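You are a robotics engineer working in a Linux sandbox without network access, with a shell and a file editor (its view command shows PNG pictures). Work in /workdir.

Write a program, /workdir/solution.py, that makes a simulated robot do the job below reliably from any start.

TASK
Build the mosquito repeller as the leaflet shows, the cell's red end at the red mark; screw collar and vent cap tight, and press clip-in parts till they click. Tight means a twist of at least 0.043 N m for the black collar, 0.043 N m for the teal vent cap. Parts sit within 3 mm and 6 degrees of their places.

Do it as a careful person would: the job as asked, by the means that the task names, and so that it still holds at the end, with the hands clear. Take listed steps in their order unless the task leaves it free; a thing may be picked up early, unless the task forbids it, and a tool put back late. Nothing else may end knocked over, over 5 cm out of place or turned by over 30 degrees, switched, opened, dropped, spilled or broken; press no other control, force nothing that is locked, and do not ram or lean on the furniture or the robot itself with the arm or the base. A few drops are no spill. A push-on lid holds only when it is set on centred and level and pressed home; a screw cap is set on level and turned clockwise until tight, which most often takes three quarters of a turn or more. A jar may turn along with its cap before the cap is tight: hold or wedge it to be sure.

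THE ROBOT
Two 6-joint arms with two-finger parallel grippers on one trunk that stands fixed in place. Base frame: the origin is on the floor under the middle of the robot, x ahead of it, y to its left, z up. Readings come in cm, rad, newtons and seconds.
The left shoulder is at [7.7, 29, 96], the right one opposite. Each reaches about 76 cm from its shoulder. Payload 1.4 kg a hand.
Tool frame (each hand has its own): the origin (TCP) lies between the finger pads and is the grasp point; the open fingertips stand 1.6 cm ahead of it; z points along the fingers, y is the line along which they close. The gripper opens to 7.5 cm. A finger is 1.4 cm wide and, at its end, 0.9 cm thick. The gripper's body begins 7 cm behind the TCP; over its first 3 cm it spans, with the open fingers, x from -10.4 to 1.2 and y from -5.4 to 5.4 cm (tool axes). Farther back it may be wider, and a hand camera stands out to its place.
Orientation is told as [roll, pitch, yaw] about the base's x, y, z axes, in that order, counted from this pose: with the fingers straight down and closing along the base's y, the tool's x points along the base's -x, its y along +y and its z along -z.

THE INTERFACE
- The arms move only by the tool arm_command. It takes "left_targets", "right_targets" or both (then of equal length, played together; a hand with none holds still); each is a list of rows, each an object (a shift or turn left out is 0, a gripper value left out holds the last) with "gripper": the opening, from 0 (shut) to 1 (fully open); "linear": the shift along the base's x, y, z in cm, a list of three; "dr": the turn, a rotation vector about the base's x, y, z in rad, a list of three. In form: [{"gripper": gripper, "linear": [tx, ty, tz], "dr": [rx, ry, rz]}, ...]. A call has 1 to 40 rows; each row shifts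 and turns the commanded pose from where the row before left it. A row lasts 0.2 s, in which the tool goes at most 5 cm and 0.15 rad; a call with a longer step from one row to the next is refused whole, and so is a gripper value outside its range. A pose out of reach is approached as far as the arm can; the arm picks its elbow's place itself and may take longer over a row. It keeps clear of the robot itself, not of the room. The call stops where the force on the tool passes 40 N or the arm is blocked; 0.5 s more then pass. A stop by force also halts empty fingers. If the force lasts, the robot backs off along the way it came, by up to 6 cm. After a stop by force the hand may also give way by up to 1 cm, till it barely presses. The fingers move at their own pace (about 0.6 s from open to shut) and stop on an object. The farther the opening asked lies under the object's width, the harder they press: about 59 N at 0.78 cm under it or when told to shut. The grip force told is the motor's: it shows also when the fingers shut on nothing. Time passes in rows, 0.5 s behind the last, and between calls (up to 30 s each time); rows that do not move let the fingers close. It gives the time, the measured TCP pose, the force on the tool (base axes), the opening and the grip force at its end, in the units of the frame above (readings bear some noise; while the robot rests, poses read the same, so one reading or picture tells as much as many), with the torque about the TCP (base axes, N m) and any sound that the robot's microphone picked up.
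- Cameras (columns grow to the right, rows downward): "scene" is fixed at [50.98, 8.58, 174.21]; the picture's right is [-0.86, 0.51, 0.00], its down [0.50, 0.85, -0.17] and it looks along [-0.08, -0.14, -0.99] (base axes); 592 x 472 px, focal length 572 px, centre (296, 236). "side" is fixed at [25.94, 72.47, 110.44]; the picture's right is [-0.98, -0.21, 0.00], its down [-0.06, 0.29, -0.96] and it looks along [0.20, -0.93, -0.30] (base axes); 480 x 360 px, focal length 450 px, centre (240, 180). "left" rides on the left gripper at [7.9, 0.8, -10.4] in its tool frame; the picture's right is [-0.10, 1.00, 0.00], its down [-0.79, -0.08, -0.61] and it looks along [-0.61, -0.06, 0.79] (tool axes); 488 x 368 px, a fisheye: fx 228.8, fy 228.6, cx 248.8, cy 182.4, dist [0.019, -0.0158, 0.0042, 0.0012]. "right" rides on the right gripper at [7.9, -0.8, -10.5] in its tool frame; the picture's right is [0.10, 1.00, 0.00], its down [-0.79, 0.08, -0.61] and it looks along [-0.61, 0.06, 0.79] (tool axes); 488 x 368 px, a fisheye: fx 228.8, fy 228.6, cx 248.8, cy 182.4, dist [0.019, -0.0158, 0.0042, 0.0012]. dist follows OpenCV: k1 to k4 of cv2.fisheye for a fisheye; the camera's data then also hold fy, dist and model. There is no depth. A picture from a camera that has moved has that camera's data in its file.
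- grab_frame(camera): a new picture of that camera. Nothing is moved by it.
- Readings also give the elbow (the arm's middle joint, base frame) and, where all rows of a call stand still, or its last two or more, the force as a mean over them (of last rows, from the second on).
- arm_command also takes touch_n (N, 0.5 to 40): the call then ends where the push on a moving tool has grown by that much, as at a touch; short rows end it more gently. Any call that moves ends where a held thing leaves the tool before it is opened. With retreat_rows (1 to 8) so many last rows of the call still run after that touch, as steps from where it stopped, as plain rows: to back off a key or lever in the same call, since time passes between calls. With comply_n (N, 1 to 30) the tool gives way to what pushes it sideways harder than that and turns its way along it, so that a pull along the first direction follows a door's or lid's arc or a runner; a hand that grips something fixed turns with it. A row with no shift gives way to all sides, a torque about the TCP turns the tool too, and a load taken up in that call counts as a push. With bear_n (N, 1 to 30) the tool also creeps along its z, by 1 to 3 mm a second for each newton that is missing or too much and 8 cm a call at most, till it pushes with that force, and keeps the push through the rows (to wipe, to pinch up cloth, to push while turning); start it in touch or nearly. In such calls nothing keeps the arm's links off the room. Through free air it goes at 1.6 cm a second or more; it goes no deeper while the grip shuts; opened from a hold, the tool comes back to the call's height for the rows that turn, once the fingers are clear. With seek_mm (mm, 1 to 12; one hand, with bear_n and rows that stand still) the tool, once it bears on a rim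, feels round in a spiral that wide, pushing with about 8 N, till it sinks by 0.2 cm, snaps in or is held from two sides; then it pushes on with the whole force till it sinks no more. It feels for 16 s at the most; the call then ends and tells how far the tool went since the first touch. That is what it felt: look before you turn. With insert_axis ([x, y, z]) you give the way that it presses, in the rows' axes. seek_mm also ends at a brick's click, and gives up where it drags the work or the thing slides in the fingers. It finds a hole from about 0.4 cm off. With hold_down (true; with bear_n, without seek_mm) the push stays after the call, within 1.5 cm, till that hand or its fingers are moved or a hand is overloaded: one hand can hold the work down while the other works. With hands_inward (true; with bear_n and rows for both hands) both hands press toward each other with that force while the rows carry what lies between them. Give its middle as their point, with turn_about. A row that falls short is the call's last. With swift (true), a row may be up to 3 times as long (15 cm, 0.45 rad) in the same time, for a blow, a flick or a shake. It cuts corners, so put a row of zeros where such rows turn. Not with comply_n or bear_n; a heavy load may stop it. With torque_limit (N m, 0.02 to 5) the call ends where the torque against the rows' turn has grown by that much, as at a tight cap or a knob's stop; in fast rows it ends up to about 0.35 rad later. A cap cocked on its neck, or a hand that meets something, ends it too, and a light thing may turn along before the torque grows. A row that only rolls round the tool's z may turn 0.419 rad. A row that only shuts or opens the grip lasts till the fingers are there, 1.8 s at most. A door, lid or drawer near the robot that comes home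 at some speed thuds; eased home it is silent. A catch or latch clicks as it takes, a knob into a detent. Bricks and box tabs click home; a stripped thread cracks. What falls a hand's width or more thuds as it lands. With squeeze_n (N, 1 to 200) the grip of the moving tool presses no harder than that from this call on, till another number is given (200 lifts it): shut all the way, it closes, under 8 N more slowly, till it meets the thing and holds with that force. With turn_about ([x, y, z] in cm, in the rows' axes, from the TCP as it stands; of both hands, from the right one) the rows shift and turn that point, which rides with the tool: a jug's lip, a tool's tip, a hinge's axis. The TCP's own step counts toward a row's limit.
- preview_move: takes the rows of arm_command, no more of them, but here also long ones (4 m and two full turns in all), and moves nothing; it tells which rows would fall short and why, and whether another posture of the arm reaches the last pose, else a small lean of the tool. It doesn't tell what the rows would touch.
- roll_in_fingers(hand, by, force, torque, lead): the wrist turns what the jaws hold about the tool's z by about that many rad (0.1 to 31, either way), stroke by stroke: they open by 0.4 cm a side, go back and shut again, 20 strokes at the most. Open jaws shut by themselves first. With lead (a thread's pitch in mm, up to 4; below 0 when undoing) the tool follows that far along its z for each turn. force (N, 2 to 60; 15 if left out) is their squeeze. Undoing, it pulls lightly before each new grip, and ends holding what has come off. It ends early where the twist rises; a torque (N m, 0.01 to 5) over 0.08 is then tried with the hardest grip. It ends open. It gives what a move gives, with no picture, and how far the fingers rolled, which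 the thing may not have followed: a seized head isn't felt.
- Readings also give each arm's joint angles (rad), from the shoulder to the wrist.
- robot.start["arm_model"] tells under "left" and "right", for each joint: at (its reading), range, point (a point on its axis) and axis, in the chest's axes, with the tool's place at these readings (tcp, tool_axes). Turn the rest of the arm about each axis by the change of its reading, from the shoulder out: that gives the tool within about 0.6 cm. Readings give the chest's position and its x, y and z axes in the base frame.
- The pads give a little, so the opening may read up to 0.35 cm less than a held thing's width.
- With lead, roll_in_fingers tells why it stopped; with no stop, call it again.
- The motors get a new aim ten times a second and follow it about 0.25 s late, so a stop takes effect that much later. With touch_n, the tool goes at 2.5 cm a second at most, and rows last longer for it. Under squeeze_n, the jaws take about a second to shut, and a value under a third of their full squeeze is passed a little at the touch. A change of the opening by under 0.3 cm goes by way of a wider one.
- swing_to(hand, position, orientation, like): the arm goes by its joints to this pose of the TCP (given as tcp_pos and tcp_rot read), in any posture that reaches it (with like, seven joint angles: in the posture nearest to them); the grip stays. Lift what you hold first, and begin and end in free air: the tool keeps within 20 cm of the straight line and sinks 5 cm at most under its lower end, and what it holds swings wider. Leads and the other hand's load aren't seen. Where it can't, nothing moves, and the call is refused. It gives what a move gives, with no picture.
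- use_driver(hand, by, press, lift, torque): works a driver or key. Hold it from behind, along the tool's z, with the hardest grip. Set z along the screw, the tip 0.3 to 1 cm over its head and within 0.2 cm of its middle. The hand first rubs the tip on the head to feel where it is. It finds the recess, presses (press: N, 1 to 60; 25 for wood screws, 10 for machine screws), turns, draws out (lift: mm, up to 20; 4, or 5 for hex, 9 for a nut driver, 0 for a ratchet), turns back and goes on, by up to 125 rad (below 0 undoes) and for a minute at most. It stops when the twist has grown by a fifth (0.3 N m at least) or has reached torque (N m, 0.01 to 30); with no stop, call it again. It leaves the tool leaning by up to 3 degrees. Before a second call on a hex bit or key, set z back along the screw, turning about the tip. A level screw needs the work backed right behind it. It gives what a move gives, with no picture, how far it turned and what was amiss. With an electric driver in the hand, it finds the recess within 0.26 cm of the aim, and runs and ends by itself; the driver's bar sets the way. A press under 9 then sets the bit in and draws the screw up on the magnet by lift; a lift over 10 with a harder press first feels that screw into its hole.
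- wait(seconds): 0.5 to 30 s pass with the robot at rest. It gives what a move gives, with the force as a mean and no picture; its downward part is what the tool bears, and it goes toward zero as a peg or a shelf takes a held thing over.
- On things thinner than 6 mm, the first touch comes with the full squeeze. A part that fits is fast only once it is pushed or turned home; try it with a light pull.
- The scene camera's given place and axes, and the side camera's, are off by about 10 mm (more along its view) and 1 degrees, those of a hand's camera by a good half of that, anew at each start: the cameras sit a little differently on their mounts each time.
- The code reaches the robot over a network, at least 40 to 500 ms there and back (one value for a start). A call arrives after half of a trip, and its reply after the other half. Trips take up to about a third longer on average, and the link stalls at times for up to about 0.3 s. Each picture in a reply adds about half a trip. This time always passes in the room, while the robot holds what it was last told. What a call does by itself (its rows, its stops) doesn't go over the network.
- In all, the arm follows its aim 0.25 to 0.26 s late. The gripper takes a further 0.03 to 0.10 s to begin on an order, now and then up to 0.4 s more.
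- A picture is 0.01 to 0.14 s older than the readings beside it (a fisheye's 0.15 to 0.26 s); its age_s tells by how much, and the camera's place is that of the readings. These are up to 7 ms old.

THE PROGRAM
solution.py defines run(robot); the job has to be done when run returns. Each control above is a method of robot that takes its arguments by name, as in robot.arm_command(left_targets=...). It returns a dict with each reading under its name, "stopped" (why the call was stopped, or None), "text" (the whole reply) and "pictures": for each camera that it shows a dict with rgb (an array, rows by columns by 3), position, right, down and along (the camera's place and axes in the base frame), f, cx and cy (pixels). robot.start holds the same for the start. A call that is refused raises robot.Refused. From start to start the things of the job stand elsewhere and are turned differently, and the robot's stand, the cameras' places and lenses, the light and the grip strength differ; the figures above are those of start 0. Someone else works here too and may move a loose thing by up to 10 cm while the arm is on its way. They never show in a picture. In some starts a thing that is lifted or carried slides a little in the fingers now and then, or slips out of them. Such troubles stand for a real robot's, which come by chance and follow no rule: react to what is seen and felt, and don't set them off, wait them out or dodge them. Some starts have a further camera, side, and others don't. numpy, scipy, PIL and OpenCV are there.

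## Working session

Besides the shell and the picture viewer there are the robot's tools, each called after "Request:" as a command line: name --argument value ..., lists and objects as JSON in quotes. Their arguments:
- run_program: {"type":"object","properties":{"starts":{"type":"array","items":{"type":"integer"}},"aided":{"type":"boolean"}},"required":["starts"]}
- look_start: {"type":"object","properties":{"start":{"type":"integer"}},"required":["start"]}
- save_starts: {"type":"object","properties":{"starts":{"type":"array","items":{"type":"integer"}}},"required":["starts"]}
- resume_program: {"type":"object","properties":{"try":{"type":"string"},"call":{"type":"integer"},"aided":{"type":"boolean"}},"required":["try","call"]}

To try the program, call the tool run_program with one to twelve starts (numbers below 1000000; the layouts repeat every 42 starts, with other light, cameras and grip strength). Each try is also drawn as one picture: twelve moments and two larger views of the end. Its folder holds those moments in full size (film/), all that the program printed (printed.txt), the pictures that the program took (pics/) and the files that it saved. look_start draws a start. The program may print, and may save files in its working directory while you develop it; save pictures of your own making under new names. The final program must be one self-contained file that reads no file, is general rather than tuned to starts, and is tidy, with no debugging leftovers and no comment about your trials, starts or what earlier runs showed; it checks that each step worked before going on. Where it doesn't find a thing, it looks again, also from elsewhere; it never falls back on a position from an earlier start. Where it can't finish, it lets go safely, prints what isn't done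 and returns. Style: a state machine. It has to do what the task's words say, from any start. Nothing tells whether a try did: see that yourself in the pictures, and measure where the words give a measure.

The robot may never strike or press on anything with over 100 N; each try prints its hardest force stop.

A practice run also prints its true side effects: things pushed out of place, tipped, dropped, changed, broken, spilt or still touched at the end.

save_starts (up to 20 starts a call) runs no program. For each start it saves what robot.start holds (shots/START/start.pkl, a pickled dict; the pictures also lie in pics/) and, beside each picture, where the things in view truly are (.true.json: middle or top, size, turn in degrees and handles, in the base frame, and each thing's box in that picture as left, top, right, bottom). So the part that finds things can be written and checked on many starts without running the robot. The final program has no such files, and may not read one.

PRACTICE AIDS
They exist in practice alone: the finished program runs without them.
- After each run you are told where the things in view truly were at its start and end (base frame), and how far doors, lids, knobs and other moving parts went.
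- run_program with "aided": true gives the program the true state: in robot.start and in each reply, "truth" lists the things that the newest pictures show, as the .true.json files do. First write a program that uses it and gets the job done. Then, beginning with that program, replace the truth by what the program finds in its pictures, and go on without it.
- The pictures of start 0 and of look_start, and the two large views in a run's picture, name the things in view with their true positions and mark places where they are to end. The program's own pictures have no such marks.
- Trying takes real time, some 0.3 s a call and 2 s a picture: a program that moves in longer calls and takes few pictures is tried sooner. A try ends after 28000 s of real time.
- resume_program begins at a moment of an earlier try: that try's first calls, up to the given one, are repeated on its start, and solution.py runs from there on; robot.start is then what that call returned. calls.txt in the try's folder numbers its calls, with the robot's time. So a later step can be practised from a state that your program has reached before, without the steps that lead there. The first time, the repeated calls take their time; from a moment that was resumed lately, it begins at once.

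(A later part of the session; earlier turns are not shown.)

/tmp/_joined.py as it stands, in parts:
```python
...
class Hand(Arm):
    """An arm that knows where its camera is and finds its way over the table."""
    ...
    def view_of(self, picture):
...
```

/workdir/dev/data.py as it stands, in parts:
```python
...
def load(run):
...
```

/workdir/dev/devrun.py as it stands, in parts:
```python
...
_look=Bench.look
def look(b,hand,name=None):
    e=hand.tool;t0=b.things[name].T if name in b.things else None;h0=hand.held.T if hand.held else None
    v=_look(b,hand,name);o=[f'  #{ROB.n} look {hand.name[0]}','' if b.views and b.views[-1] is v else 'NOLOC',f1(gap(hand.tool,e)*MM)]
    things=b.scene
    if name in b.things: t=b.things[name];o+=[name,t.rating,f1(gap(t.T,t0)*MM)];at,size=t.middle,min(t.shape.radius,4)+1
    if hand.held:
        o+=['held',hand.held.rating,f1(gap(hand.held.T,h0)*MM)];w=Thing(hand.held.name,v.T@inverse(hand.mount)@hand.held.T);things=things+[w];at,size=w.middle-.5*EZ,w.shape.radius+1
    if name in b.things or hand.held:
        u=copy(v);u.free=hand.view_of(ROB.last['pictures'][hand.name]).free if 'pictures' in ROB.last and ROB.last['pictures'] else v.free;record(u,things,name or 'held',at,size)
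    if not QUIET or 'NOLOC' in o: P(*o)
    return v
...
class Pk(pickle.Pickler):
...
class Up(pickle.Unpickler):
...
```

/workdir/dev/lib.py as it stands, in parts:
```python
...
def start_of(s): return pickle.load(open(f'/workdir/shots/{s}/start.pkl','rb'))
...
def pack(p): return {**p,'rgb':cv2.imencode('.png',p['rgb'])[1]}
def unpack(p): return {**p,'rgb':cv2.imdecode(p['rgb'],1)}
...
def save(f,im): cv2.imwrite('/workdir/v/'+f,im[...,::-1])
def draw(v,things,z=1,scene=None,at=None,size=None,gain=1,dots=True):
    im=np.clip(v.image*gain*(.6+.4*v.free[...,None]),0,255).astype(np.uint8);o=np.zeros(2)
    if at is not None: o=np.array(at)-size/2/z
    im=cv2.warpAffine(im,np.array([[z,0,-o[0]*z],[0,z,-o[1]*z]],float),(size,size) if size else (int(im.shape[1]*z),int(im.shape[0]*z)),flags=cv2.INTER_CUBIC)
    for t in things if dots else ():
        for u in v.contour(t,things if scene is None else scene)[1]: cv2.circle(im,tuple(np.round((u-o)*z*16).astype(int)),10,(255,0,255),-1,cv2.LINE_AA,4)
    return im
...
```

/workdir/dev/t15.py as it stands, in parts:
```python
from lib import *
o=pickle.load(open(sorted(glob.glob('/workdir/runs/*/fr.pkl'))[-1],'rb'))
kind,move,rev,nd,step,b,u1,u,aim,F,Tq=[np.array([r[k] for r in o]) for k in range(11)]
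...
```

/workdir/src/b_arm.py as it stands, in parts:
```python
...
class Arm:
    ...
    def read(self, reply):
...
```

Request:
run_program --starts '[1,36,41,20]' --aided true

```text
start 1: the program ran to its end; ended at 494 s after 243 calls; force stops 0; side effects: none; picture: runs/018_start1/film.png
truly, at the start (base frame, cm): weighted heater foot middle [34.1, 18.2, 76.6], turned 111.0 degrees; green heater cell middle [44.8, -23.5, 77.1], turned -90.0 degrees; amber refill middle [27.5, 4.6, 77.7], turned -18.0 degrees; beige wick middle [46.0, -17.0, 79.4], turned -90.0 degrees; teal cell cover middle [37.3, -33.5, 75.9], turned 108.0 degrees; white wick holder middle [48.9, 10.0, 75.7], turned -8.0 degrees; black collar middle [30.5, -13.5, 77.5], turned 90.0 degrees; white heater shell middle [46.8, -9.7, 80.1], turned -165.0 degrees; brown heating ring middle [38.8, -10.7, 77.1], turned -90.0 degrees; teal vent cap middle [37.2, -0.6, 77.6], turned -147.0 degrees; orange button cap middle [43.1, 5.8, 75.8], turned 127.0 degrees; green lamp lens middle [46.5, -30.8, 75.8], turned 176.0 degrees; grey parts pad middle [38.8, -12.5, 75.7], turned -90.0 degrees; mosquito repeller leaflet middle [61.5, -3.0, 88.3], turned -90.0 degrees
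truly, at the end (base frame, cm): weighted heater foot middle [34.1, 18.2, 76.6], turned 111.0 degrees; green heater cell middle [44.8, -23.5, 77.1], turned -90.0 degrees; amber refill middle [27.5, 4.6, 77.7], turned -18.0 degrees; beige wick middle [46.0, -17.0, 79.4], turned -90.0 degrees; teal cell cover middle [37.3, -33.5, 75.9], turned 108.0 degrees; white wick holder middle [48.9, 10.0, 75.7], turned -8.0 degrees; black collar middle [30.5, -13.5, 77.5], turned 90.0 degrees; white heater shell middle [46.8, -9.7, 80.1], turned -165.0 degrees; brown heating ring middle [38.8, -10.7, 77.1], turned -90.0 degrees; teal vent cap middle [37.2, -0.6, 77.6], turned -147.0 degrees; orange button cap middle [33.9, 24.3, 77.6], turned 154.0 degrees; green lamp lens middle [30.0, 22.2, 78.2], turned 161.0 degrees; grey parts pad middle [38.8, -12.5, 75.7], turned -90.0 degrees; mosquito repeller leaflet middle [61.5, -3.0, 88.3], turned -90.0 degrees

start 36: the program ran to its end; ended at 362 s after 196 calls; force stops 0; side effects: none; picture: runs/018_start36/film.png
truly, at the start (base frame, cm): weighted heater foot middle [34.4, 18.7, 76.6], turned 85.0 degrees; green heater cell middle [39.8, -23.5, 77.1], turned -90.0 degrees; amber refill middle [41.0, -10.7, 79.1], turned -90.0 degrees; beige wick middle [41.0, -17.0, 79.4], turned -90.0 degrees; teal cell cover middle [28.3, -23.5, 76.8], turned -90.0 degrees; white wick holder middle [29.7, 5.3, 75.7], turned -21.0 degrees; black collar middle [28.7, -18.1, 77.5], turned 62.0 degrees; white heater shell middle [41.0, -2.7, 80.1], turned -90.0 degrees; brown heating ring middle [33.8, -10.7, 77.1], turned -90.0 degrees; teal vent cap middle [26.6, -8.3, 77.6], turned -64.0 degrees; orange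 button cap middle [34.1, 7.3, 75.8], turned -165.0 degrees; green lamp lens middle [34.3, -30.2, 75.8], turned -73.0 degrees; grey parts pad middle [33.8, -12.5, 75.7], turned -90.0 degrees; mosquito repeller leaflet middle [56.5, -3.0, 88.3], turned -90.0 degrees
truly, at the end (base frame, cm): weighted heater foot middle [34.4, 18.7, 76.6], turned 85.0 degrees; green heater cell middle [39.8, -23.5, 77.1], turned -90.0 degrees; amber refill middle [41.0, -10.7, 79.1], turned -90.0 degrees; beige wick middle [41.0, -17.0, 79.4], turned -90.0 degrees; teal cell cover middle [28.3, -23.5, 76.8], turned -90.0 degrees; white wick holder middle [29.7, 5.3, 75.7], turned -21.0 degrees; black collar middle [28.7, -18.1, 77.5], turned 62.0 degrees; white heater shell middle [41.0, -2.7, 80.1], turned -90.0 degrees; brown heating ring middle [33.8, -10.7, 77.1], turned -90.0 degrees; teal vent cap middle [26.6, -8.3, 77.6], turned -64.0 degrees; orange button cap middle [36.9, 24.3, 77.6], turned -164.0 degrees; green lamp lens middle [32.9, 24.6, 77.6], turned 154.0 degrees; mosquito repeller leaflet middle [56.5, -3.0, 88.3], turned -90.0 degrees; grey parts pad middle [33.8, -12.5, 75.7], turned -90.0 degrees

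start 41: the program ran to its end; ended at 582 s after 277 calls; force stops 0; side effects: none; picture: runs/018_start41/film.png
truly, at the start (base frame, cm): weighted heater foot middle [32.9, 20.3, 76.6], turned 91.0 degrees; green heater cell middle [44.8, -18.5, 77.1], turned -90.0 degrees; amber refill middle [37.7, 3.8, 79.1], turned -67.0 degrees; beige wick middle [46.0, -12.0, 79.4], turned -90.0 degrees; teal cell cover middle [33.3, -18.5, 76.8], turned -90.0 degrees; white wick holder middle [33.4, 9.4, 75.7], turned -75.0 degrees; black collar middle [43.4, -27.3, 76.1], turned 93.0 degrees; white heater shell middle [44.7, 3.5, 80.1], turned -179.0 degrees; brown heating ring middle [44.7, 17.2, 76.1], turned -135.0 degrees; teal vent cap middle [45.6, 10.8, 76.2], turned -90.0 degrees; orange button cap middle [31.3, -5.7, 76.6], turned -90.0 degrees; green lamp lens middle [39.0, -30.3, 75.8], turned -2.0 degrees; grey parts pad middle [38.8, -7.5, 75.7], turned -90.0 degrees; mosquito repeller leaflet middle [61.5, 2.0, 88.3], turned -90.0 degrees
truly, at the end (base frame, cm): weighted heater foot middle [32.9, 20.3, 76.6], turned 91.0 degrees; green heater cell middle [44.8, -18.5, 77.1], turned -90.0 degrees; amber refill middle [37.7, 3.8, 79.1], turned -67.0 degrees; beige wick middle [46.0, -12.0, 79.4], turned -90.0 degrees; teal cell cover middle [33.3, -18.5, 76.8], turned -90.0 degrees; white wick holder middle [33.4, 9.4, 75.7], turned -75.0 degrees; black collar middle [43.6, -27.2, 76.1], turned 94.0 degrees; white heater shell middle [44.7, 3.5, 80.1], turned -179.0 degrees; brown heating ring middle [44.7, 17.2, 76.1], turned -135.0 degrees; teal vent cap middle [45.6, 10.8, 76.2], turned -90.0 degrees; orange button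 cap middle [34.8, 26.2, 77.6], turned 19.0 degrees; green lamp lens middle [30.8, 26.1, 77.6], turned 173.0 degrees; grey parts pad middle [38.8, -7.5, 75.7], turned -90.0 degrees; mosquito repeller leaflet middle [61.5, 2.0, 88.3], turned -90.0 degrees

start 20: the program ran to its end; ended at 418 s after 194 calls; force stops 0; side effects: mh lens is still touched; picture: runs/018_start20/film.png
truly, at the start (base frame, cm): weighted heater foot middle [34.3, 14.5, 76.6], turned 23.0 degrees; green heater cell middle [44.8, -23.5, 77.1], turned -90.0 degrees; amber refill middle [46.0, -10.7, 79.1], turned -90.0 degrees; beige wick middle [46.0, -17.0, 79.4], turned -90.0 degrees; teal cell cover middle [38.5, -32.7, 75.9], turned 165.0 degrees; white wick holder middle [47.8, 5.1, 75.7], turned 43.0 degrees; black collar middle [28.3, -21.4, 77.5], turned -146.0 degrees; white heater shell middle [46.0, -2.7, 80.1], turned -90.0 degrees; brown heating ring middle [38.8, -10.7, 77.1], turned -90.0 degrees; teal vent cap middle [38.3, -2.7, 77.6], turned -90.0 degrees; orange button cap middle [31.3, -10.7, 76.6], turned -90.0 degrees; green lamp lens middle [47.2, -33.2, 75.8], turned -80.0 degrees; grey parts pad middle [38.8, -12.5, 75.7], turned -90.0 degrees; mosquito repeller leaflet middle [61.5, -3.0, 88.3], turned -90.0 degrees
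truly, at the end (base frame, cm): weighted heater foot middle [34.3, 14.5, 76.6], turned 23.0 degrees; green heater cell middle [44.8, -23.5, 77.1], turned -90.0 degrees; amber refill middle [46.0, -10.7, 79.1], turned -90.0 degrees; beige wick middle [46.0, -17.0, 79.4], turned -90.0 degrees; teal cell cover middle [38.5, -32.7, 75.9], turned 165.0 degrees; white wick holder middle [47.8, 5.1, 75.7], turned 43.0 degrees; black collar middle [28.3, -21.4, 77.5], turned -146.0 degrees; white heater shell middle [46.0, -2.7, 80.1], turned -90.0 degrees; brown heating ring middle [38.8, -10.7, 77.1], turned -90.0 degrees; teal vent cap middle [38.3, -2.7, 77.6], turned -90.0 degrees; orange button cap middle [31.3, -10.7, 76.6], turned -90.0 degrees; green lamp lens middle [38.8, 18.2, 78.2], turned -100.0 degrees; mosquito repeller leaflet middle [61.5, -3.0, 88.3], turned -90.0 degrees; grey parts pad middle [38.8, -12.5, 75.7], turned -90.0 degrees; white carton of cotton pads middle [76.8, 17.2, 76.2], turned -91.0 degrees; cap of the body lotion tube middle [73.7, -4.5, 76.7], turned -91.0 degrees
```

```bash
cd /workdir; for d in runs/018*; do echo $d; grep -v '^\(LOCATE\|PLAN\|SURVEY\|APPROACH\)' $d/log.txt | cut -c1-200; done
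```

```text
runs/018_start1
PICK ['lens'] #26 t=51 right final th=30 4.13
INSERT ['lens'] #41 t=99
PECK [0.0 0.0] 6 [0.8 1.0 8.3] [-0.1 -0.8 5.2]  rel 5.58 2.25 z 2.4..4.0 tilt 0 yaw 51
PECK [-0.3 0.3] 6 [-0.3 -0.2 6.7] [-0.8 -1.0 4.8]  rel 5.39 2.32 z 2.4..4.0 tilt 0 yaw 51
PECK [0.0 -0.6] 6 [-0.8 -2.7 5.2] [-0.9 -2.5 4.1]  rel 5.48 2.29 z 2.4..4.0 tilt 0 yaw 51
PECK [0.4 0.5] 6 [0.5 0.5 7.1] [0.4 -0.2 4.4]  rel 5.67 2.22 z 2.4..4.0 tilt 0 yaw 51
PECK [-0.8 -0.1] 5 [-0.7 0.0 7.5] [-0.9 -0.3 4.8]  rel 5.58 2.25 z 2.4..4.0 tilt 0 yaw 51
PECK [0.8 -0.5] 6 [1.2 -0.4 7.8] [0.7 -1.0 5.3]  rel 5.41 2.10 z 2.4..4.0 tilt 0 yaw 51
PECK [-0.3 0.9] 6 [-0.3 1.2 7.1] [-1.0 0.2 4.5]  rel 5.74 2.40 z 2.4..4.0 tilt 1 yaw 51
PECK [-0.5 -0.9] 5 [0.0 -0.4 8.0] [-0.6 -1.3 4.3]  rel 5.48 2.29 z 2.4..4.0 tilt 0 yaw 51
PECK [1.1 0.4] 6 [1.7 1.4 9.5] [0.5 -0.5 5.2]  rel 5.54 2.16 z 2.4..4.0 tilt 0 yaw 51
PECK [-1.1 0.5] 4 [-0.8 0.8 7.3] [-1.1 -0.1 4.3]  rel 5.74 2.40 z 2.4..4.0 tilt 0 yaw 51
PECK [0.5 -1.1] 6 [0.5 -0.9 7.8] [-0.5 -2.7 4.6]  rel 5.23 2.17 z 2.4..4.0 tilt 0 yaw 51
PECK [0.4 1.3] 6 [1.1 2.0 9.6] [-0.0 -0.3 5.8]  rel 5.74 2.40 z 2.4..4.0 tilt 0 yaw 51
PECK [-1.2 -0.7] 6 [-1.0 -0.3 10.4] [-1.9 -2.2 7.5]  rel 5.56 2.47 z 2.7..4.3 tilt 0 yaw 51
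PECK [1.4 -0.3] 6 [1.9 0.0 10.2] [1.0 -2.0 6.9]  rel 5.28 2.04 z 2.6..4.2 tilt 0 yaw 50
PECK [-0.9 1.2] 6 [-0.5 0.5 8.7] [-1.3 -1.7 4.3]  rel 5.65 2.44 z 2.4..4.0 tilt 0 yaw 51
PECK [-0.2 -1.5] 6 [-0.5 -3.3 8.3] [-1.9 -5.5 4.9]  rel 5.02 2.47 z 2.4..4.0 tilt 0 yaw 50
PICK ['button'] #208 t=422 left final th=0 1.13
INSERT ['button'] #224 t=459
PECK [0.0 0.0] 3 [0.9 -0.1 7.4] [-1.4 0.1 1.7]  rel 5.90 -1.94 z 2.0..3.7 tilt 1 yaw 42
 PUSH 4 [-1.0 0.0 0.1] [0.0 -1.0 7.2]  rel 5.90 -1.94 z 1.9..3.5 tilt 1 yaw 42
   !!  heard: snap
 PUSH 8 [-0.7 -0.3 -1.3] [-0.4 -0.9 9.9]  rel 5.77 -2.00 z 1.8..3.4 tilt 1 yaw 42
runs/018_start20
PICK ['lens'] #26 t=54 right final th=30 3.90
INSERT ['lens'] #44 t=116
PECK [0.0 0.0] 6 [1.3 1.7 9.1] [0.9 0.5 5.0]  rel 5.71 1.92 z 2.3..4.0 tilt 2 yaw -125
PECK [-0.3 0.3] 6 [-0.1 0.7 7.5] [-0.3 0.2 4.9]  rel 5.63 1.74 z 2.4..4.0 tilt 2 yaw -125
PECK [0.0 -0.6] 6 [0.3 -0.2 8.2] [-0.4 -0.8 5.0]  rel 5.59 1.65 z 2.4..4.0 tilt 2 yaw -125
PECK [0.4 0.5] 1 [0.8 1.2 8.3] [0.5 0.7 6.1]  rel 5.71 1.92 z 2.4..4.1 tilt 2 yaw -125
PECK [-0.8 -0.1] 6 [-0.1 0.1 7.3] [-0.5 -0.5 5.0]  rel 5.44 1.82 z 2.4..4.0 tilt 1 yaw -125
PECK [0.8 -0.5] 6 [0.2 -1.5 5.7] [0.0 -2.0 4.1]  rel 5.55 1.56 z 2.4..4.0 tilt 0 yaw -125
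PECK [-0.3 0.9] 6 [-0.1 0.0 6.8] [-0.6 -0.5 4.6]  rel 5.44 1.82 z 2.4..4.0 tilt 0 yaw -125
PECK [-0.5 -0.9] 2 [-0.2 -0.5 7.8] [-0.8 -1.3 4.6]  rel 5.36 1.63 z 2.4..4.0 tilt 1 yaw -125
PECK [1.1 0.4] 4 [1.5 0.8 8.0] [1.0 -0.1 4.1]  rel 5.77 1.57 z 2.4..4.0 tilt 0 yaw -124
PECK [-1.1 0.5] 6 [-1.4 0.6 7.5] [-2.0 0.0 4.3]  rel 5.21 2.03 z 2.4..4.0 tilt 1 yaw -124
PECK [0.5 -1.1] 6 [0.9 -0.8 7.9] [0.5 -1.5 4.5]  rel 5.69 1.39 z 2.4..4.0 tilt 1 yaw -124
PECK [0.4 1.3] 3 [0.7 1.5 7.4] [0.0 0.8 4.4]  rel 5.43 2.04 z 2.4..4.0 tilt 1 yaw -124
PECK [-1.2 -0.7] 6 [-1.0 -0.3 7.9] [-1.3 -1.5 4.1]  rel 5.36 1.63 z 2.4..4.0 tilt 0 yaw -124
PECK [1.4 -0.3] 6 [1.9 -0.4 7.8] [1.3 -1.9 4.2]  rel 5.64 1.52 z 2.4..4.0 tilt 0 yaw -124
PECK [-0.9 1.2] 1 [-0.6 1.6 7.5] [-2.0 -0.3 4.1]  rel 5.35 1.86 z 2.4..4.0 tilt 0 yaw -124
PECK [-0.2 -1.5] 3 [-0.0 -1.0 7.1] [-0.5 -1.8 3.7]  rel 5.46 1.59 z 2.4..4.0 tilt 0 yaw -123
 PUSH 4 [-1.3 -2.2 2.4] [-1.2 -2.2 6.6]  rel 5.46 1.59 z 2.4..4.0 tilt 0 yaw -123
 PUSH 8 [-2.1 -2.3 1.1] [1.0 1.1 11.9]  rel 5.46 1.59 z 2.3..4.0 tilt 0 yaw -123
 PUSH 12 [-2.8 -3.2 -0.7] [-0.6 -1.0 15.7]  rel 5.59 1.65 z 2.3..4.0 tilt 0 yaw -123
   !! stopped in row 6 (right hand): the arm was blocked; the commanded pose is now the measured one
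most recent call last):
  File "/workdir/dev/devrun.py", line 86, in drive
    try: state=job.step(state) if hasattr(job,'step') else state()
                                                           ~~~~~^^
  File "solution.py", line 23, in insert
    hand.push(F,self.tip);P(' PUSH',F,rel(),f1(hand.force),true_rel(name)[5+len(name):])
    ~~~~~~~~~^^^^^^^^^^^^
  File "/tmp/_joined.py", line 387, in push
    self.send([self.u + held + share * (lead + load - held) for share in (0.25, 0.5, 0.75, 1, 1, 1)])
    ~~~~~~~~~^^^^^^^^^^^^^^^^^^^^^^^^^^^^^^^^^^^^^^^^^^^^^^^^^^^^^^^^^^^^^^^^^^^^^^^^^^^^^^^^^^^^^^^^
  File "/tmp/_joined.py", line 307, in send
    raise Trouble(f"the {self.name} arm did not get through: {reply['stopped'] or 'out of reach'}")
lib.Trouble: the right arm did not get through: stopped in row 6 (right hand): the arm was blocked; the commanded pose is now the measured one

runs/018_start36
PICK ['lens'] #26 t=51 right stop th=0 4.65
SET_DOWN ['lens'] #36 t=80
PICK ['lens'] #47 t=98 left final th=0 1.13
INSERT ['lens'] #65 t=141
PECK [0.0 0.0] 0 [0.8 -0.0 7.6] [-1.6 0.4 3.9]  rel 5.78 1.61 z 2.3..4.0 tilt 3 yaw 68
PECK [-0.3 0.3] 0 [0.6 -0.1 7.3] [-2.2 0.4 3.6]  rel 5.78 1.61 z 2.3..4.0 tilt 3 yaw 68
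 PUSH 4 [-2.5 0.2 3.2] [1.3 1.0 7.9]  rel 5.78 1.61 z 2.3..4.0 tilt 3 yaw 68
 PUSH 8 [-2.9 0.2 2.7] [-0.8 0.9 11.3]  rel 5.77 1.71 z 2.3..4.0 tilt 3 yaw 68
 PUSH 12 [-3.4 0.3 2.2] [-0.4 -0.4 16.8]  rel 5.77 1.71 z 2.3..4.0 tilt 3 yaw 68
 PUSH 18 [-3.9 0.3 1.6] [0.2 -0.1 21.7]  rel 5.77 1.71 z 2.3..4.0 tilt 2 yaw 68
PECK [0.0 -0.6] 3 [1.1 -0.7 8.0] [-1.9 -0.0 3.4]  rel 5.59 1.49 z 2.3..4.0 tilt 2 yaw 68
 PUSH 4 [-1.8 -0.1 3.0] [-0.8 -0.2 7.8]  rel 5.59 1.49 z 2.3..4.0 tilt 2 yaw 68
 PUSH 8 [-2.0 -0.1 2.4] [0.2 -0.8 13.0]  rel 5.59 1.49 z 2.3..4.0 tilt 2 yaw 68
 PUSH 12 [-2.1 -0.0 2.1] [0.9 -1.2 16.1]  rel 5.58 1.59 z 2.3..4.0 tilt 2 yaw 68
 PUSH 18 [-2.4 -0.5 1.5] [-0.2 1.1 21.2]  rel 5.58 1.59 z 2.3..4.0 tilt 1 yaw 68
PECK [0.4 0.5] 2 [1.2 0.3 7.4] [-1.2 0.5 3.7]  rel 5.89 1.52 z 2.3..4.0 tilt 2 yaw 68
 PUSH 4 [-1.4 0.7 3.3] [-0.3 0.5 9.4]  rel 5.89 1.52 z 2.3..4.0 tilt 2 yaw 68
 PUSH 8 [-1.8 0.7 2.8] [-0.6 0.5 12.9]  rel 5.88 1.62 z 2.3..4.0 tilt 2 yaw 68
 PUSH 12 [-2.0 0.7 2.4] [0.6 0.5 17.2]  rel 5.88 1.62 z 2.3..4.0 tilt 2 yaw 68
 PUSH 18 [-2.4 0.7 1.9] [0.8 0.4 23.0]  rel 5.88 1.62 z 2.3..4.0 tilt 2 yaw 68
PECK [-0.8 -0.1] 4 [0.4 -0.5 7.8] [-2.7 0.1 3.4]  rel 5.67 1.70 z 2.4..4.0 tilt 1 yaw 68
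 PUSH 4 [-2.9 -0.1 3.0] [0.6 -0.4 8.6]  rel 5.67 1.70 z 2.3..4.0 tilt 1 yaw 68
 PUSH 8 [-3.3 -0.1 2.6] [-0.7 0.5 12.8]  rel 5.67 1.70 z 2.3..4.0 tilt 1 yaw 68
 PUSH 12 [-3.5 -0.1 2.2] [0.3 0.6 16.3]  rel 5.66 1.80 z 2.3..4.0 tilt 1 yaw 68
 PUSH 18 [-4.0 -0.1 1.6] [-1.8 1.3 23.0]  rel 5.66 1.80 z 2.3..3.9 tilt 1 yaw 68
PECK [0.8 -0.5] 3 [2.0 -0.9 8.2] [-1.0 -0.4 3.8]  rel 5.69 1.50 z 2.4..4.0 tilt 1 yaw 68
PECK [-0.3 0.9] 4 [0.5 0.9 7.3] [-2.0 1.3 3.6]  rel 5.98 1.63 z 2.4..4.0 tilt 1 yaw 68
 PUSH 4 [-2.1 1.2 3.3] [-0.3 -0.3 8.9]  rel 5.98 1.63 z 2.3..4.0 tilt 1 yaw 68
 PUSH 8 [-2.6 1.3 3.0] [1.2 -0.2 12.7]  rel 5.97 1.73 z 2.3..4.0 tilt 1 yaw 68
 PUSH 12 [-3.0 1.3 2.6] [0.9 -0.6 17.0]  rel 5.97 1.73 z 2.3..4.0 tilt 1 yaw 68
 PUSH 18 [-3.2 1.2 2.1] [0.1 0.1 22.0]  rel 5.97 1.73 z 2.3..4.0 tilt 1 yaw 68
PECK [-0.5 -0.9] 4 [0.9 -1.0 8.1] [-1.8 -0.4 3.8]  rel 5.57 1.69 z 2.4..4.0 tilt 1 yaw 69
PECK [1.1 0.4] 2 [1.8 0.3 7.4] [-0.8 0.9 3.4]  rel 5.89 1.52 z 2.4..4.0 tilt 1 yaw 68
 PUSH 4 [-1.1 0.8 2.9] [1.8 -0.4 6.9]  rel 5.89 1.52 z 2.3..4.0 tilt 1 yaw 68
 PUSH 8 [-1.5 0.7 2.5] [-0.2 -0.1 11.4]  rel 5.88 1.62 z 2.3..4.0 tilt 1 yaw 68
 PUSH 12 [-1.8 0.7 2.3] [1.5 0.3 15.9]  rel 5.88 1.62 z 2.3..4.0 tilt 1 yaw 68
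 PUSH 18 [-2.4 0.8 1.7] [1.1 -0.1 23.3]  rel 5.88 1.62 z 2.3..4.0 tilt 1 yaw 68
PECK [-1.1 0.5] 2 [-0.2 0.6 7.4] [-2.8 0.9 3.7]  rel 5.77 1.71 z 2.4..4.0 tilt 1 yaw 69
 PUSH 4 [-3.1 0.9 3.2] [1.9 0.8 7.9]  rel 5.77 1.71 z 2.4..4.0 tilt 1 yaw 69
 PUSH 8 [-3.6 0.9 2.7] [-0.2 0.6 12.1]  rel 5.77 1.71 z 2.3..4.0 tilt 1 yaw 69
 PUSH 12 [-4.1 0.8 2.1] [3.3 -0.3 17.5]  rel 5.76 1.81 z 2.3..3.9 tilt 1 yaw 69
   !!  heard: snap
 PUSH 18 [-6.3 0.9 -3.9] [-0.9 1.6 17.9]  rel 5.75 2.01 z 1.8..3.4 tilt 1 yaw 69
PICK ['button'] #164 t=308 left final th=0 1.13
INSERT ['button'] #179 t=334
PECK [0.0 0.0] 1 [0.7 -0.3 7.5] [-2.0 0.4 3.0]  rel 5.82 -2.30 z 2.4..4.0 tilt 1 yaw 113
 PUSH 4 [-2.3 0.5 2.3] [1.3 0.5 7.5]  rel 5.81 -2.20 z 2.3..4.0 tilt 1 yaw 113
 PUSH 8 [-2.9 0.3 1.9] [1.9 0.3 12.0]  rel 5.81 -2.20 z 2.3..4.0 tilt 1 yaw 113
   !!  heard: snap
 PUSH 12 [-5.4 0.6 -4.3] [-1.1 1.2 11.6]  rel 5.80 -2.00 z 1.8..3.5 tilt 3 yaw 111
runs/018_start41
PICK ['lens'] #26 t=55 right stop th=0 4.65
SET_DOWN ['lens'] #38 t=92
PICK ['lens'] #48 t=108 left final th=0 1.15
INSERT ['lens'] #68 t=159
   !!  heard: snap
PECK [0.0 0.0] 2 [0.5 -0.1 7.2] [-2.3 0.1 -0.8]  rel 5.84 2.00 z 1.8..3.5 tilt 0 yaw 82
PICK ['button'] #84 t=189 left final th=0 1.13
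INSERT ['button'] #100 t=224
PECK [0.0 0.0] 0 [0.9 -0.1 7.7] [-2.4 0.6 3.0]  rel 5.87 -1.70 z 2.3..4.0 tilt 3 yaw -74
 PUSH 4 [-2.4 0.7 2.7] [0.7 -0.2 8.2]  rel 5.87 -1.70 z 2.3..4.0 tilt 3 yaw -74
 PUSH 8 [-2.6 0.7 2.3] [0.4 -0.5 12.0]  rel 5.87 -1.70 z 2.3..4.0 tilt 3 yaw -74
 PUSH 12 [-2.7 0.9 2.1] [-0.1 -1.2 15.9]  rel 5.87 -1.70 z 2.3..4.0 tilt 2 yaw -74
 PUSH 18 [-2.8 1.3 1.4] [-2.2 -0.4 22.8]  rel 5.97 -1.70 z 2.3..4.0 tilt 2 yaw -74
PECK [-0.3 0.3] 5 [1.0 0.3 8.0] [-2.2 0.8 3.1]  rel 5.87 -1.70 z 2.4..4.0 tilt 1 yaw -74
 PUSH 4 [-2.4 0.8 2.7] [-1.7 0.3 8.9]  rel 5.87 -1.70 z 2.3..4.0 tilt 1 yaw -74
 PUSH 8 [-2.4 0.7 2.3] [-0.7 0.6 12.1]  rel 5.87 -1.70 z 2.3..4.0 tilt 1 yaw -74
 PUSH 12 [-2.4 0.8 2.1] [-1.8 -0.4 17.5]  rel 5.87 -1.70 z 2.3..4.0 tilt 1 yaw -74
 PUSH 18 [-2.6 0.9 1.5] [-0.5 -0.4 21.6]  rel 5.87 -1.70 z 2.3..4.0 tilt 1 yaw -74
PECK [0.0 -0.6] 6 [1.2 -0.3 7.3] [-2.1 0.2 2.8]  rel 5.87 -1.80 z 2.3..4.0 tilt 1 yaw -74
 PUSH 4 [-2.1 0.2 2.4] [-0.2 -0.6 8.0]  rel 5.87 -1.80 z 2.3..4.0 tilt 1 yaw -74
 PUSH 8 [-2.2 0.4 1.9] [-1.4 0.4 12.4]  rel 5.87 -1.80 z 2.3..4.0 tilt 1 yaw -74
 PUSH 12 [-2.2 0.6 1.7] [-1.7 -0.1 17.7]  rel 5.87 -1.80 z 2.3..4.0 tilt 1 yaw -73
 PUSH 18 [-2.4 0.7 1.3] [-0.7 0.5 22.8]  rel 5.87 -1.80 z 2.3..4.0 tilt 1 yaw -73
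PECK [0.4 0.5] 5 [1.3 0.7 7.5] [-1.4 1.5 3.0]  rel 6.07 -1.71 z 2.3..4.0 tilt 1 yaw -73
 PUSH 4 [-1.6 1.6 2.7] [-0.3 0.5 8.4]  rel 6.07 -1.71 z 2.3..4.0 tilt 1 yaw -73
 PUSH 8 [-1.7 1.8 2.5] [0.0 -0.5 12.6]  rel 6.07 -1.71 z 2.3..4.0 tilt 1 yaw -73
 PUSH 12 [-1.9 1.8 2.1] [-1.0 -0.9 17.2]  rel 6.07 -1.71 z 2.3..4.0 tilt 2 yaw -73
 PUSH 18 [-2.0 2.1 1.6] [-0.9 -0.5 23.7]  rel 6.07 -1.71 z 2.3..4.0 tilt 2 yaw -73
PECK [-0.8 -0.1] 3 [0.4 -0.3 7.5] [-2.8 0.1 2.6]  rel 5.87 -1.70 z 2.4..4.0 tilt 1 yaw -73
 PUSH 4 [-2.9 0.2 2.2] [-1.6 0.1 8.8]  rel 5.87 -1.70 z 2.3..4.0 tilt 1 yaw -73
 PUSH 8 [-2.9 0.5 1.7] [-2.1 -0.2 12.8]  rel 5.87 -1.70 z 2.3..4.0 tilt 1 yaw -73
 PUSH 12 [-2.9 0.7 1.5] [-1.3 -1.5 17.4]  rel 5.87 -1.70 z 2.3..4.0 tilt 2 yaw -73
 PUSH 18 [-3.0 0.8 1.2] [-0.8 -0.6 22.2]  rel 5.87 -1.70 z 2.3..4.0 tilt 2 yaw -73
PECK [0.8 -0.5] 6 [1.5 -0.9 7.2] [-1.4 -0.3 2.9]  rel 5.67 -1.80 z 2.3..4.0 tilt 2 yaw -73
 PUSH 4 [-1.5 -0.2 2.5] [-0.8 -1.3 7.8]  rel 5.67 -1.80 z 2.3..4.0 tilt 2 yaw -73
 PUSH 8 [-1.6 -0.1 2.3] [-1.0 -0.8 12.3]  rel 5.67 -1.80 z 2.3..4.0 tilt 2 yaw -73
 PUSH 12 [-1.4 -0.1 2.0] [-2.5 -0.6 17.8]  rel 5.67 -1.80 z 2.3..4.0 tilt 2 yaw -73
 PUSH 18 [-1.2 -0.1 1.3] [-2.3 0.0 24.1]  rel 5.77 -1.80 z 2.3..4.0 tilt 2 yaw -73
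PECK [-0.3 0.9] 2 [0.5 0.9 7.6] [-2.4 1.4 3.1]  rel 6.07 -1.71 z 2.3..4.0 tilt 2 yaw -73
 PUSH 4 [-2.5 1.4 2.8] [-1.4 -0.6 8.9]  rel 6.07 -1.71 z 2.3..4.0 tilt 2 yaw -73
 PUSH 8 [-2.6 1.5 2.4] [-1.9 -0.7 12.1]  rel 6.07 -1.71 z 2.3..4.0 tilt 2 yaw -73
 PUSH 12 [-2.7 2.0 2.1] [-2.5 -0.5 16.2]  rel 6.07 -1.71 z 2.3..4.0 tilt 2 yaw -73
 PUSH 18 [-2.7 2.2 1.7] [-1.0 -0.5 24.1]  rel 6.07 -1.71 z 2.3..4.0 tilt 2 yaw -73
PECK [-0.5 -0.9] 4 [0.3 -0.9 7.3] [-2.3 -0.4 3.2]  rel 5.67 -1.70 z 2.3..4.0 tilt 2 yaw -72
 PUSH 4 [-2.3 -0.3 2.9] [-2.4 -0.5 7.7]  rel 5.67 -1.70 z 2.3..4.0 tilt 2 yaw -72
 PUSH 8 [-2.5 -0.1 2.4] [-2.6 -0.3 11.6]  rel 5.67 -1.70 z 2.3..4.0 tilt 2 yaw -72
 PUSH 12 [-2.5 0.0 2.2] [0.2 -0.7 16.5]  rel 5.67 -1.70 z 2.3..4.0 tilt 2 yaw -72
 PUSH 18 [-2.4 0.0 1.7] [-1.7 0.0 21.8]  rel 5.67 -1.70 z 2.3..4.0 tilt 2 yaw -72
PECK [1.1 0.4] 1 [1.9 0.2 7.5] [-0.9 0.7 2.9]  rel 5.97 -1.80 z 2.3..4.0 tilt 2 yaw -72
 PUSH 4 [-1.0 0.8 2.5] [-2.7 -0.4 8.8]  rel 5.97 -1.80 z 2.3..4.0 tilt 2 yaw -72
 PUSH 8 [-1.0 1.0 2.1] [-3.8 0.1 11.9]  rel 5.97 -1.80 z 2.3..4.0 tilt 2 yaw -72
 PUSH 12 [-1.0 1.1 1.8] [-3.3 -1.4 17.1]  rel 5.97 -1.80 z 2.3..4.0 tilt 2 yaw -72
 PUSH 18 [-1.0 1.3 1.6] [-1.8 -0.9 22.2]  rel 5.97 -1.80 z 2.3..4.0 tilt 2 yaw -72
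PECK [-1.1 0.5] 3 [0.2 0.4 8.2] [-2.9 1.0 3.3]  rel 5.97 -1.60 z 2.3..4.0 tilt 2 yaw -72
 PUSH 4 [-3.0 1.2 2.8] [-2.5 0.0 8.2]  rel 5.97 -1.60 z 2.3..4.0 tilt 2 yaw -72
 PUSH 8 [-2.9 1.4 2.6] [-2.1 0.4 12.1]  rel 5.97 -1.60 z 2.3..4.0 tilt 2 yaw -72
 PUSH 12 [-3.0 1.6 2.3] [-1.4 -1.2 15.9]  rel 5.97 -1.60 z 2.3..4.0 tilt 2 yaw -72
 PUSH 18 [-2.8 1.9 1.9] [-3.1 -0.9 22.9]  rel 6.07 -1.61 z 2.3..4.0 tilt 2 yaw -72
PECK [0.5 -1.1] 6 [1.8 0.2 7.3] [-0.9 0.9 2.7]  rel 5.87 -1.80 z 2.3..4.0 tilt 2 yaw -71
 PUSH 4 [-1.0 1.2 2.2] [1.0 -0.1 7.4]  rel 5.87 -1.80 z 2.3..4.0 tilt 2 yaw -71
 PUSH 8 [-1.3 1.3 1.8] [-0.7 -0.7 12.2]  rel 5.87 -1.80 z 2.3..4.0 tilt 2 yaw -71
 PUSH 12 [-1.4 1.3 1.6] [-1.3 -1.3 17.1]  rel 5.87 -1.80 z 2.3..4.0 tilt 2 yaw -71
 PUSH 18 [-0.9 1.4 1.0] [-2.1 -0.2 21.9]  rel 5.87 -1.80 z 2.2..4.0 tilt 3 yaw -71
PECK [0.4 1.3] 6 [4.6 0.9 8.7] [1.1 1.5 3.3]  rel 6.07 -2.01 z 2.3..4.1 tilt 3 yaw -72
 PUSH 4 [1.0 1.9 2.9] [-0.5 -1.3 7.8]  rel 6.07 -2.01 z 2.3..4.0 tilt 3 yaw -72
 PUSH 8 [0.9 2.0 2.6] [-1.2 -0.1 11.8]  rel 6.07 -2.01 z 2.3..4.0 tilt 3 yaw -72
 PUSH 12 [1.0 2.1 2.3] [-0.1 -0.5 15.5]  rel 6.07 -2.01 z 2.3..4.0 tilt 3 yaw -72
 PUSH 18 [1.3 2.4 1.7] [-1.1 -0.5 22.0]  rel 6.07 -2.01 z 2.3..4.0 tilt 3 yaw -72
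PECK [-1.2 -0.7] 6 [0.9 -0.8 8.0] [-1.9 -0.3 3.3]  rel 5.77 -1.70 z 2.3..4.0 tilt 3 yaw -71
 PUSH 4 [-1.9 -0.1 2.9] [0.0 0.2 6.6]  rel 5.77 -1.70 z 2.3..4.0 tilt 3 yaw -71
 PUSH 8 [-2.1 -0.0 2.6] [-0.3 0.1 10.9]  rel 5.77 -1.70 z 2.3..4.0 tilt 3 yaw -71
 PUSH 12 [-2.1 0.2 2.4] [-2.0 -1.1 15.2]  rel 5.77 -1.70 z 2.3..4.0 tilt 3 yaw -71
 PUSH 18 [-2.0 0.3 2.0] [-0.1 -0.7 21.5]  rel 5.77 -1.70 z 2.3..4.0 tilt 3 yaw -71
PECK [1.4 -0.3] 6 [2.5 -0.2 8.2] [-0.6 0.3 2.8]  rel 5.97 -1.80 z 2.3..4.0 tilt 3 yaw -72
 PUSH 4 [-0.7 0.4 2.3] [-1.0 0.8 6.3]  rel 5.87 -1.80 z 2.3..4.0 tilt 3 yaw -72
 PUSH 8 [-0.6 0.7 2.0] [-3.1 0.4 12.5]  rel 5.87 -1.80 z 2.3..4.0 tilt 3 yaw -72
 PUSH 12 [-0.6 0.8 1.7] [-3.2 -1.0 15.0]  rel 5.87 -1.80 z 2.2..4.0 tilt 4 yaw -72
   !!  heard: snap
 PUSH 18 [0.7 0.5 -4.5] [-0.7 -1.6 17.9]  rel 5.87 -2.00 z 1.8..3.4 tilt 1 yaw -72
```

```bash
cd /workdir; ls runs/018_start36/L* | xargs -n1 basename | tr '\n' ' '; echo; ls runs/018_start41/L* | xargs -n1 basename | head -16| tr '\n' ' '; echo;  ls runs/018_start1/L* | xargs -n1 basename | head -6| tr '\n' ' '
cat > dev/sheet.py <<'E'
"""sheet.py 018_start36:12,14h 018_start1:5 -> v/a.png"""
import sys,glob,cv2,numpy as np
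ims=[]
for arg in sys.argv[1:]:
  r,ns=arg.split(':');run=glob.glob('/workdir/runs/'+r+'*' if '_' not in r else '/workdir/runs/'+r)[0];fs=sorted(glob.glob(f'{run}/L*_*.png'))
  for n in ns.split(','):
    half=n.endswith('h');n=int(n.rstrip('h'));f=min(fs,key=lambda f:abs(int(f.split('/L')[-1][:4])-n));im=cv2.imread(f);cv2.putText(im,f.split('/L')[-1][:-4],(3,14),0,.5,(0,255,255),1);ims+=[im[:,:240]]+([] if half else [im[:,240:]])
c=min(len(ims),4);ims+=[ims[0]*0]*(-len(ims)%c)
cv2.imwrite('/workdir/v/a.png',cv2.vconcat([cv2.hconcat(ims[k:k+c]) for k in range(0,len(ims),c)]))
E
python3 dev/sheet.py 018_start36:56,72,170,186 018_start41:92,107 018_start1:33,52
```

```text
L0030_lens.png L0033_lens.png L0039_held.png L0047_lens.png L0052_lens.png L0055_lens.png L0064_foot.png L0067_foot.png L0072_foot.png L0076_foot.png L0084_foot.png L0095_foot.png L0105_foot.png L0117_foot.png L0124_foot.png L0136_foot.png L0144_foot.png L0154_foot.png L0167_button.png L0170_button.png L0178_foot.png L0181_foot.png L0188_foot.png 
L0030_lens.png L0033_lens.png L0041_held.png L0048_lens.png L0053_lens.png L0056_lens.png L0067_foot.png L0070_foot.png L0078_foot.png L0087_button.png L0090_button.png L0099_foot.png L0102_foot.png L0106_foot.png L0114_foot.png L0127_foot.png 
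L0030_lens.png L0033_lens.png L0040_foot.png L0043_foot.png L0051_foot.png L0061_foot.png xargs: basename: terminated by signal 13
xargs: basename: terminated by signal 13
```

View /workdir/v/a.png

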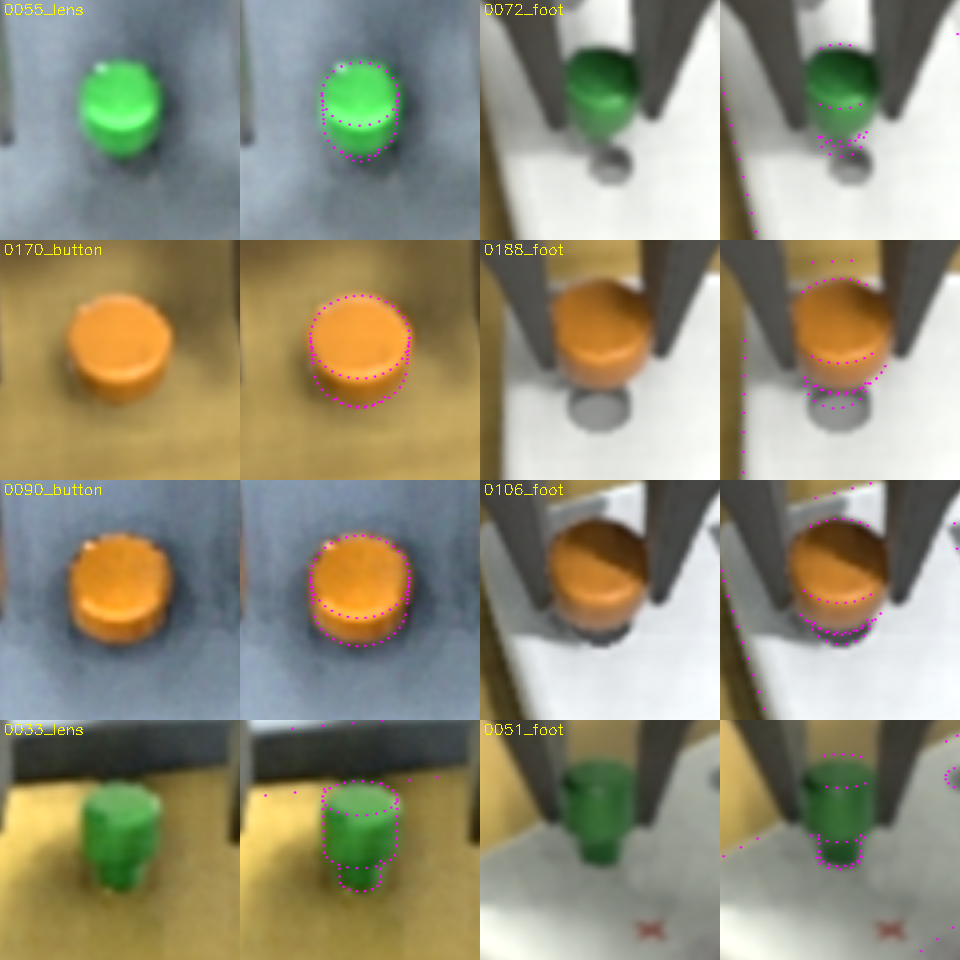

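```bash
cd /workdir; cat dev/lib.py; ls runs/018_start36/pics | tail -8; ls runs/018_start36/ck*; grep -n "grab_frame" runs/018_start36/replies.txt | cut -c1-60 | tail -4
```

```text
import glob,pickle,os,sys,time
def source(skip=()): return ''.join(open(f).read() for f in sorted(glob.glob('/workdir/src/*.py')) if os.path.basename(f)[0] not in skip)
open("/tmp/_joined.py","w").write(source());exec(compile(source(),"/tmp/_joined.py","exec"))
np.set_printoptions(precision=2,suppress=True,linewidth=190)
NAMES=dict(foot='weighted heater foot',cell='green heater cell',refill='amber refill',wick='beige wick',cover='teal cell cover',holder='white wick holder',collar='black collar',shell='white heater shell',ring='brown heating ring',cap='teal vent cap',button='orange button cap',lens='green lamp lens',pad='grey parts pad')
SHORT={v:k for k,v in NAMES.items()}
def start_of(s): return pickle.load(open(f'/workdir/shots/{s}/start.pkl','rb'))
def truth_of(s):
    import json
    return {SHORT[t['name']]:t for f in glob.glob(f'/workdir/shots/{s%42}/pics/*.true.json') for t in json.load(open(f))['things'] if t['name'] in SHORT}
def pack(p): return {**p,'rgb':cv2.imencode('.png',p['rgb'])[1]}
def unpack(p): return {**p,'rgb':cv2.imdecode(p['rgb'],1)}
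def stream(f):
    with open(f,'rb') as h:
        while True:
            try: yield pickle.load(h)
            except EOFError: return
def tile(ims,cols):
    h=max(i.shape[0] for i in ims);w=max(i.shape[1] for i in ims)
    M=np.zeros((h*((len(ims)+cols-1)//cols),w*cols,3),np.uint8)
    for k,i in enumerate(ims): M[k//cols*h:k//cols*h+i.shape[0],k%cols*w:k%cols*w+i.shape[1]]=i
    return M
def save(f,im): cv2.imwrite('/workdir/v/'+f,im[...,::-1])
def draw(v,things,z=1,scene=None,at=None,size=None,gain=1,dots=True):
    im=np.clip(v.image*gain*(.6+.4*v.free[...,None]),0,255).astype(np.uint8);o=np.zeros(2)
    if at is not None: o=np.array(at)-size/2/z
    im=cv2.warpAffine(im,np.array([[z,0,-o[0]*z],[0,z,-o[1]*z]],float),(size,size) if size else (int(im.shape[1]*z),int(im.shape[0]*z)),flags=cv2.INTER_CUBIC)
    for t in things if dots else ():
        for u in v.contour(t,things if scene is None else scene)[1]: cv2.circle(im,tuple(np.round((u-o)*z*16).astype(int)),10,(255,0,255),-1,cv2.LINE_AA,4)
    return im
class Fake:
    def __init__(s,st): s.start=st
203_left.json
203_left.png
212_left.json
212_left.png
215_left.json
215_left.png
223_left.json
223_left.png
runs/018_start36/ck0000.pkl
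runs/018_start36/ck0026.pkl
runs/018_start36/ck0036.pkl
runs/018_start36/ck0047.pkl
runs/018_start36/ck0061.pkl
runs/018_start36/ck0065.pkl
runs/018_start36/ck0164.pkl
runs/018_start36/ck0175.pkl
runs/018_start36/ck0179.pkl
170:170 | grab_frame | {'camera': 'left'} | taken
178:178 | grab_frame | {'camera': 'left'} | taken
181:181 | grab_frame | {'camera': 'left'} | taken
188:188 | grab_frame | {'camera': 'left'} | taken
```

```bash
cd /workdir; python3 - <<'E'
p='dev/devrun.py';s=open(p).read()
s=s.replace('''def look(b,hand,name=None):
''','''_snap=Hand.snap
def snap(hand):
    v=_snap(hand)
    if BENCH is not None:
        keep=BENCH.views;BENCH.views=[]
        Pk(open(f'K{ROB.n:04d}.pkl','wb')).dump((BENCH,hand.name,LOOKING,pack(ROB.last['pictures'][hand.name]),ROB.truth));BENCH.views=keep
    return v
Hand.snap=snap;BENCH=ROB=None
def replay(f):
    """bench, hand, name, truth; hand.snap gives the recorded picture"""
    b,h,name,pic,tr=Up(open(f,'rb')).load();hand=b.hands[h=='right'];pic=unpack(pic);hand.snap=lambda:hand.view_of(pic);return b,hand,name,tr
def look(b,hand,name=None):
    global BENCH,LOOKING
    BENCH,LOOKING=b,name
''')
open(p,'w').write(s)
E
cat > dev/t17.py <<'E'
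import devrun as D
from devrun import *
from PIL import Image
job,st,n,tr=Up(open('/workdir/runs/018_start36/ck0179.pkl','rb')).load()
b=job.bench;hand=job.leg.hand
pic=dict(start_of(36)['pictures']['left']);j=json.load(open('/workdir/runs/018_start36/pics/215_left.json'));pic['rgb']=np.array(Image.open('/workdir/runs/018_start36/pics/215_left.png').convert('RGB'))
hand.snap=lambda:hand.view_of(pic)
v=D._look(b,hand,'foot');f=b.things['foot']
print(f.T[:3,3]-b.pad.T[:3,3],np.degrees(np.arctan2(f.T[1,0],f.T[0,0])),f.T[2,:2],np.array(tr['foot']['centre'])-tr['pad']['centre'],f.rating,v.eye,hand.mount[:3,3],hand.cal.x[:6],hand.cal.x[12:18])
save('a.png',draw(v,b.scene,2))
E
cd dev; export OMP_NUM_THREADS=1; python3 t17.py
```

```text
[ 0.99 31.34  0.06] 85.88613100193817 [0. 0.] [ 0.6 31.2  0.9] 0.6850165415165662 [28.54 26.01 90.85] [  7.74   0.93 -10.36] [ 0.03  0.01 -0.03  0.03 -0.01  0.03] [ 0.01  0.    0.   -1.38  0.53  0.12]
```

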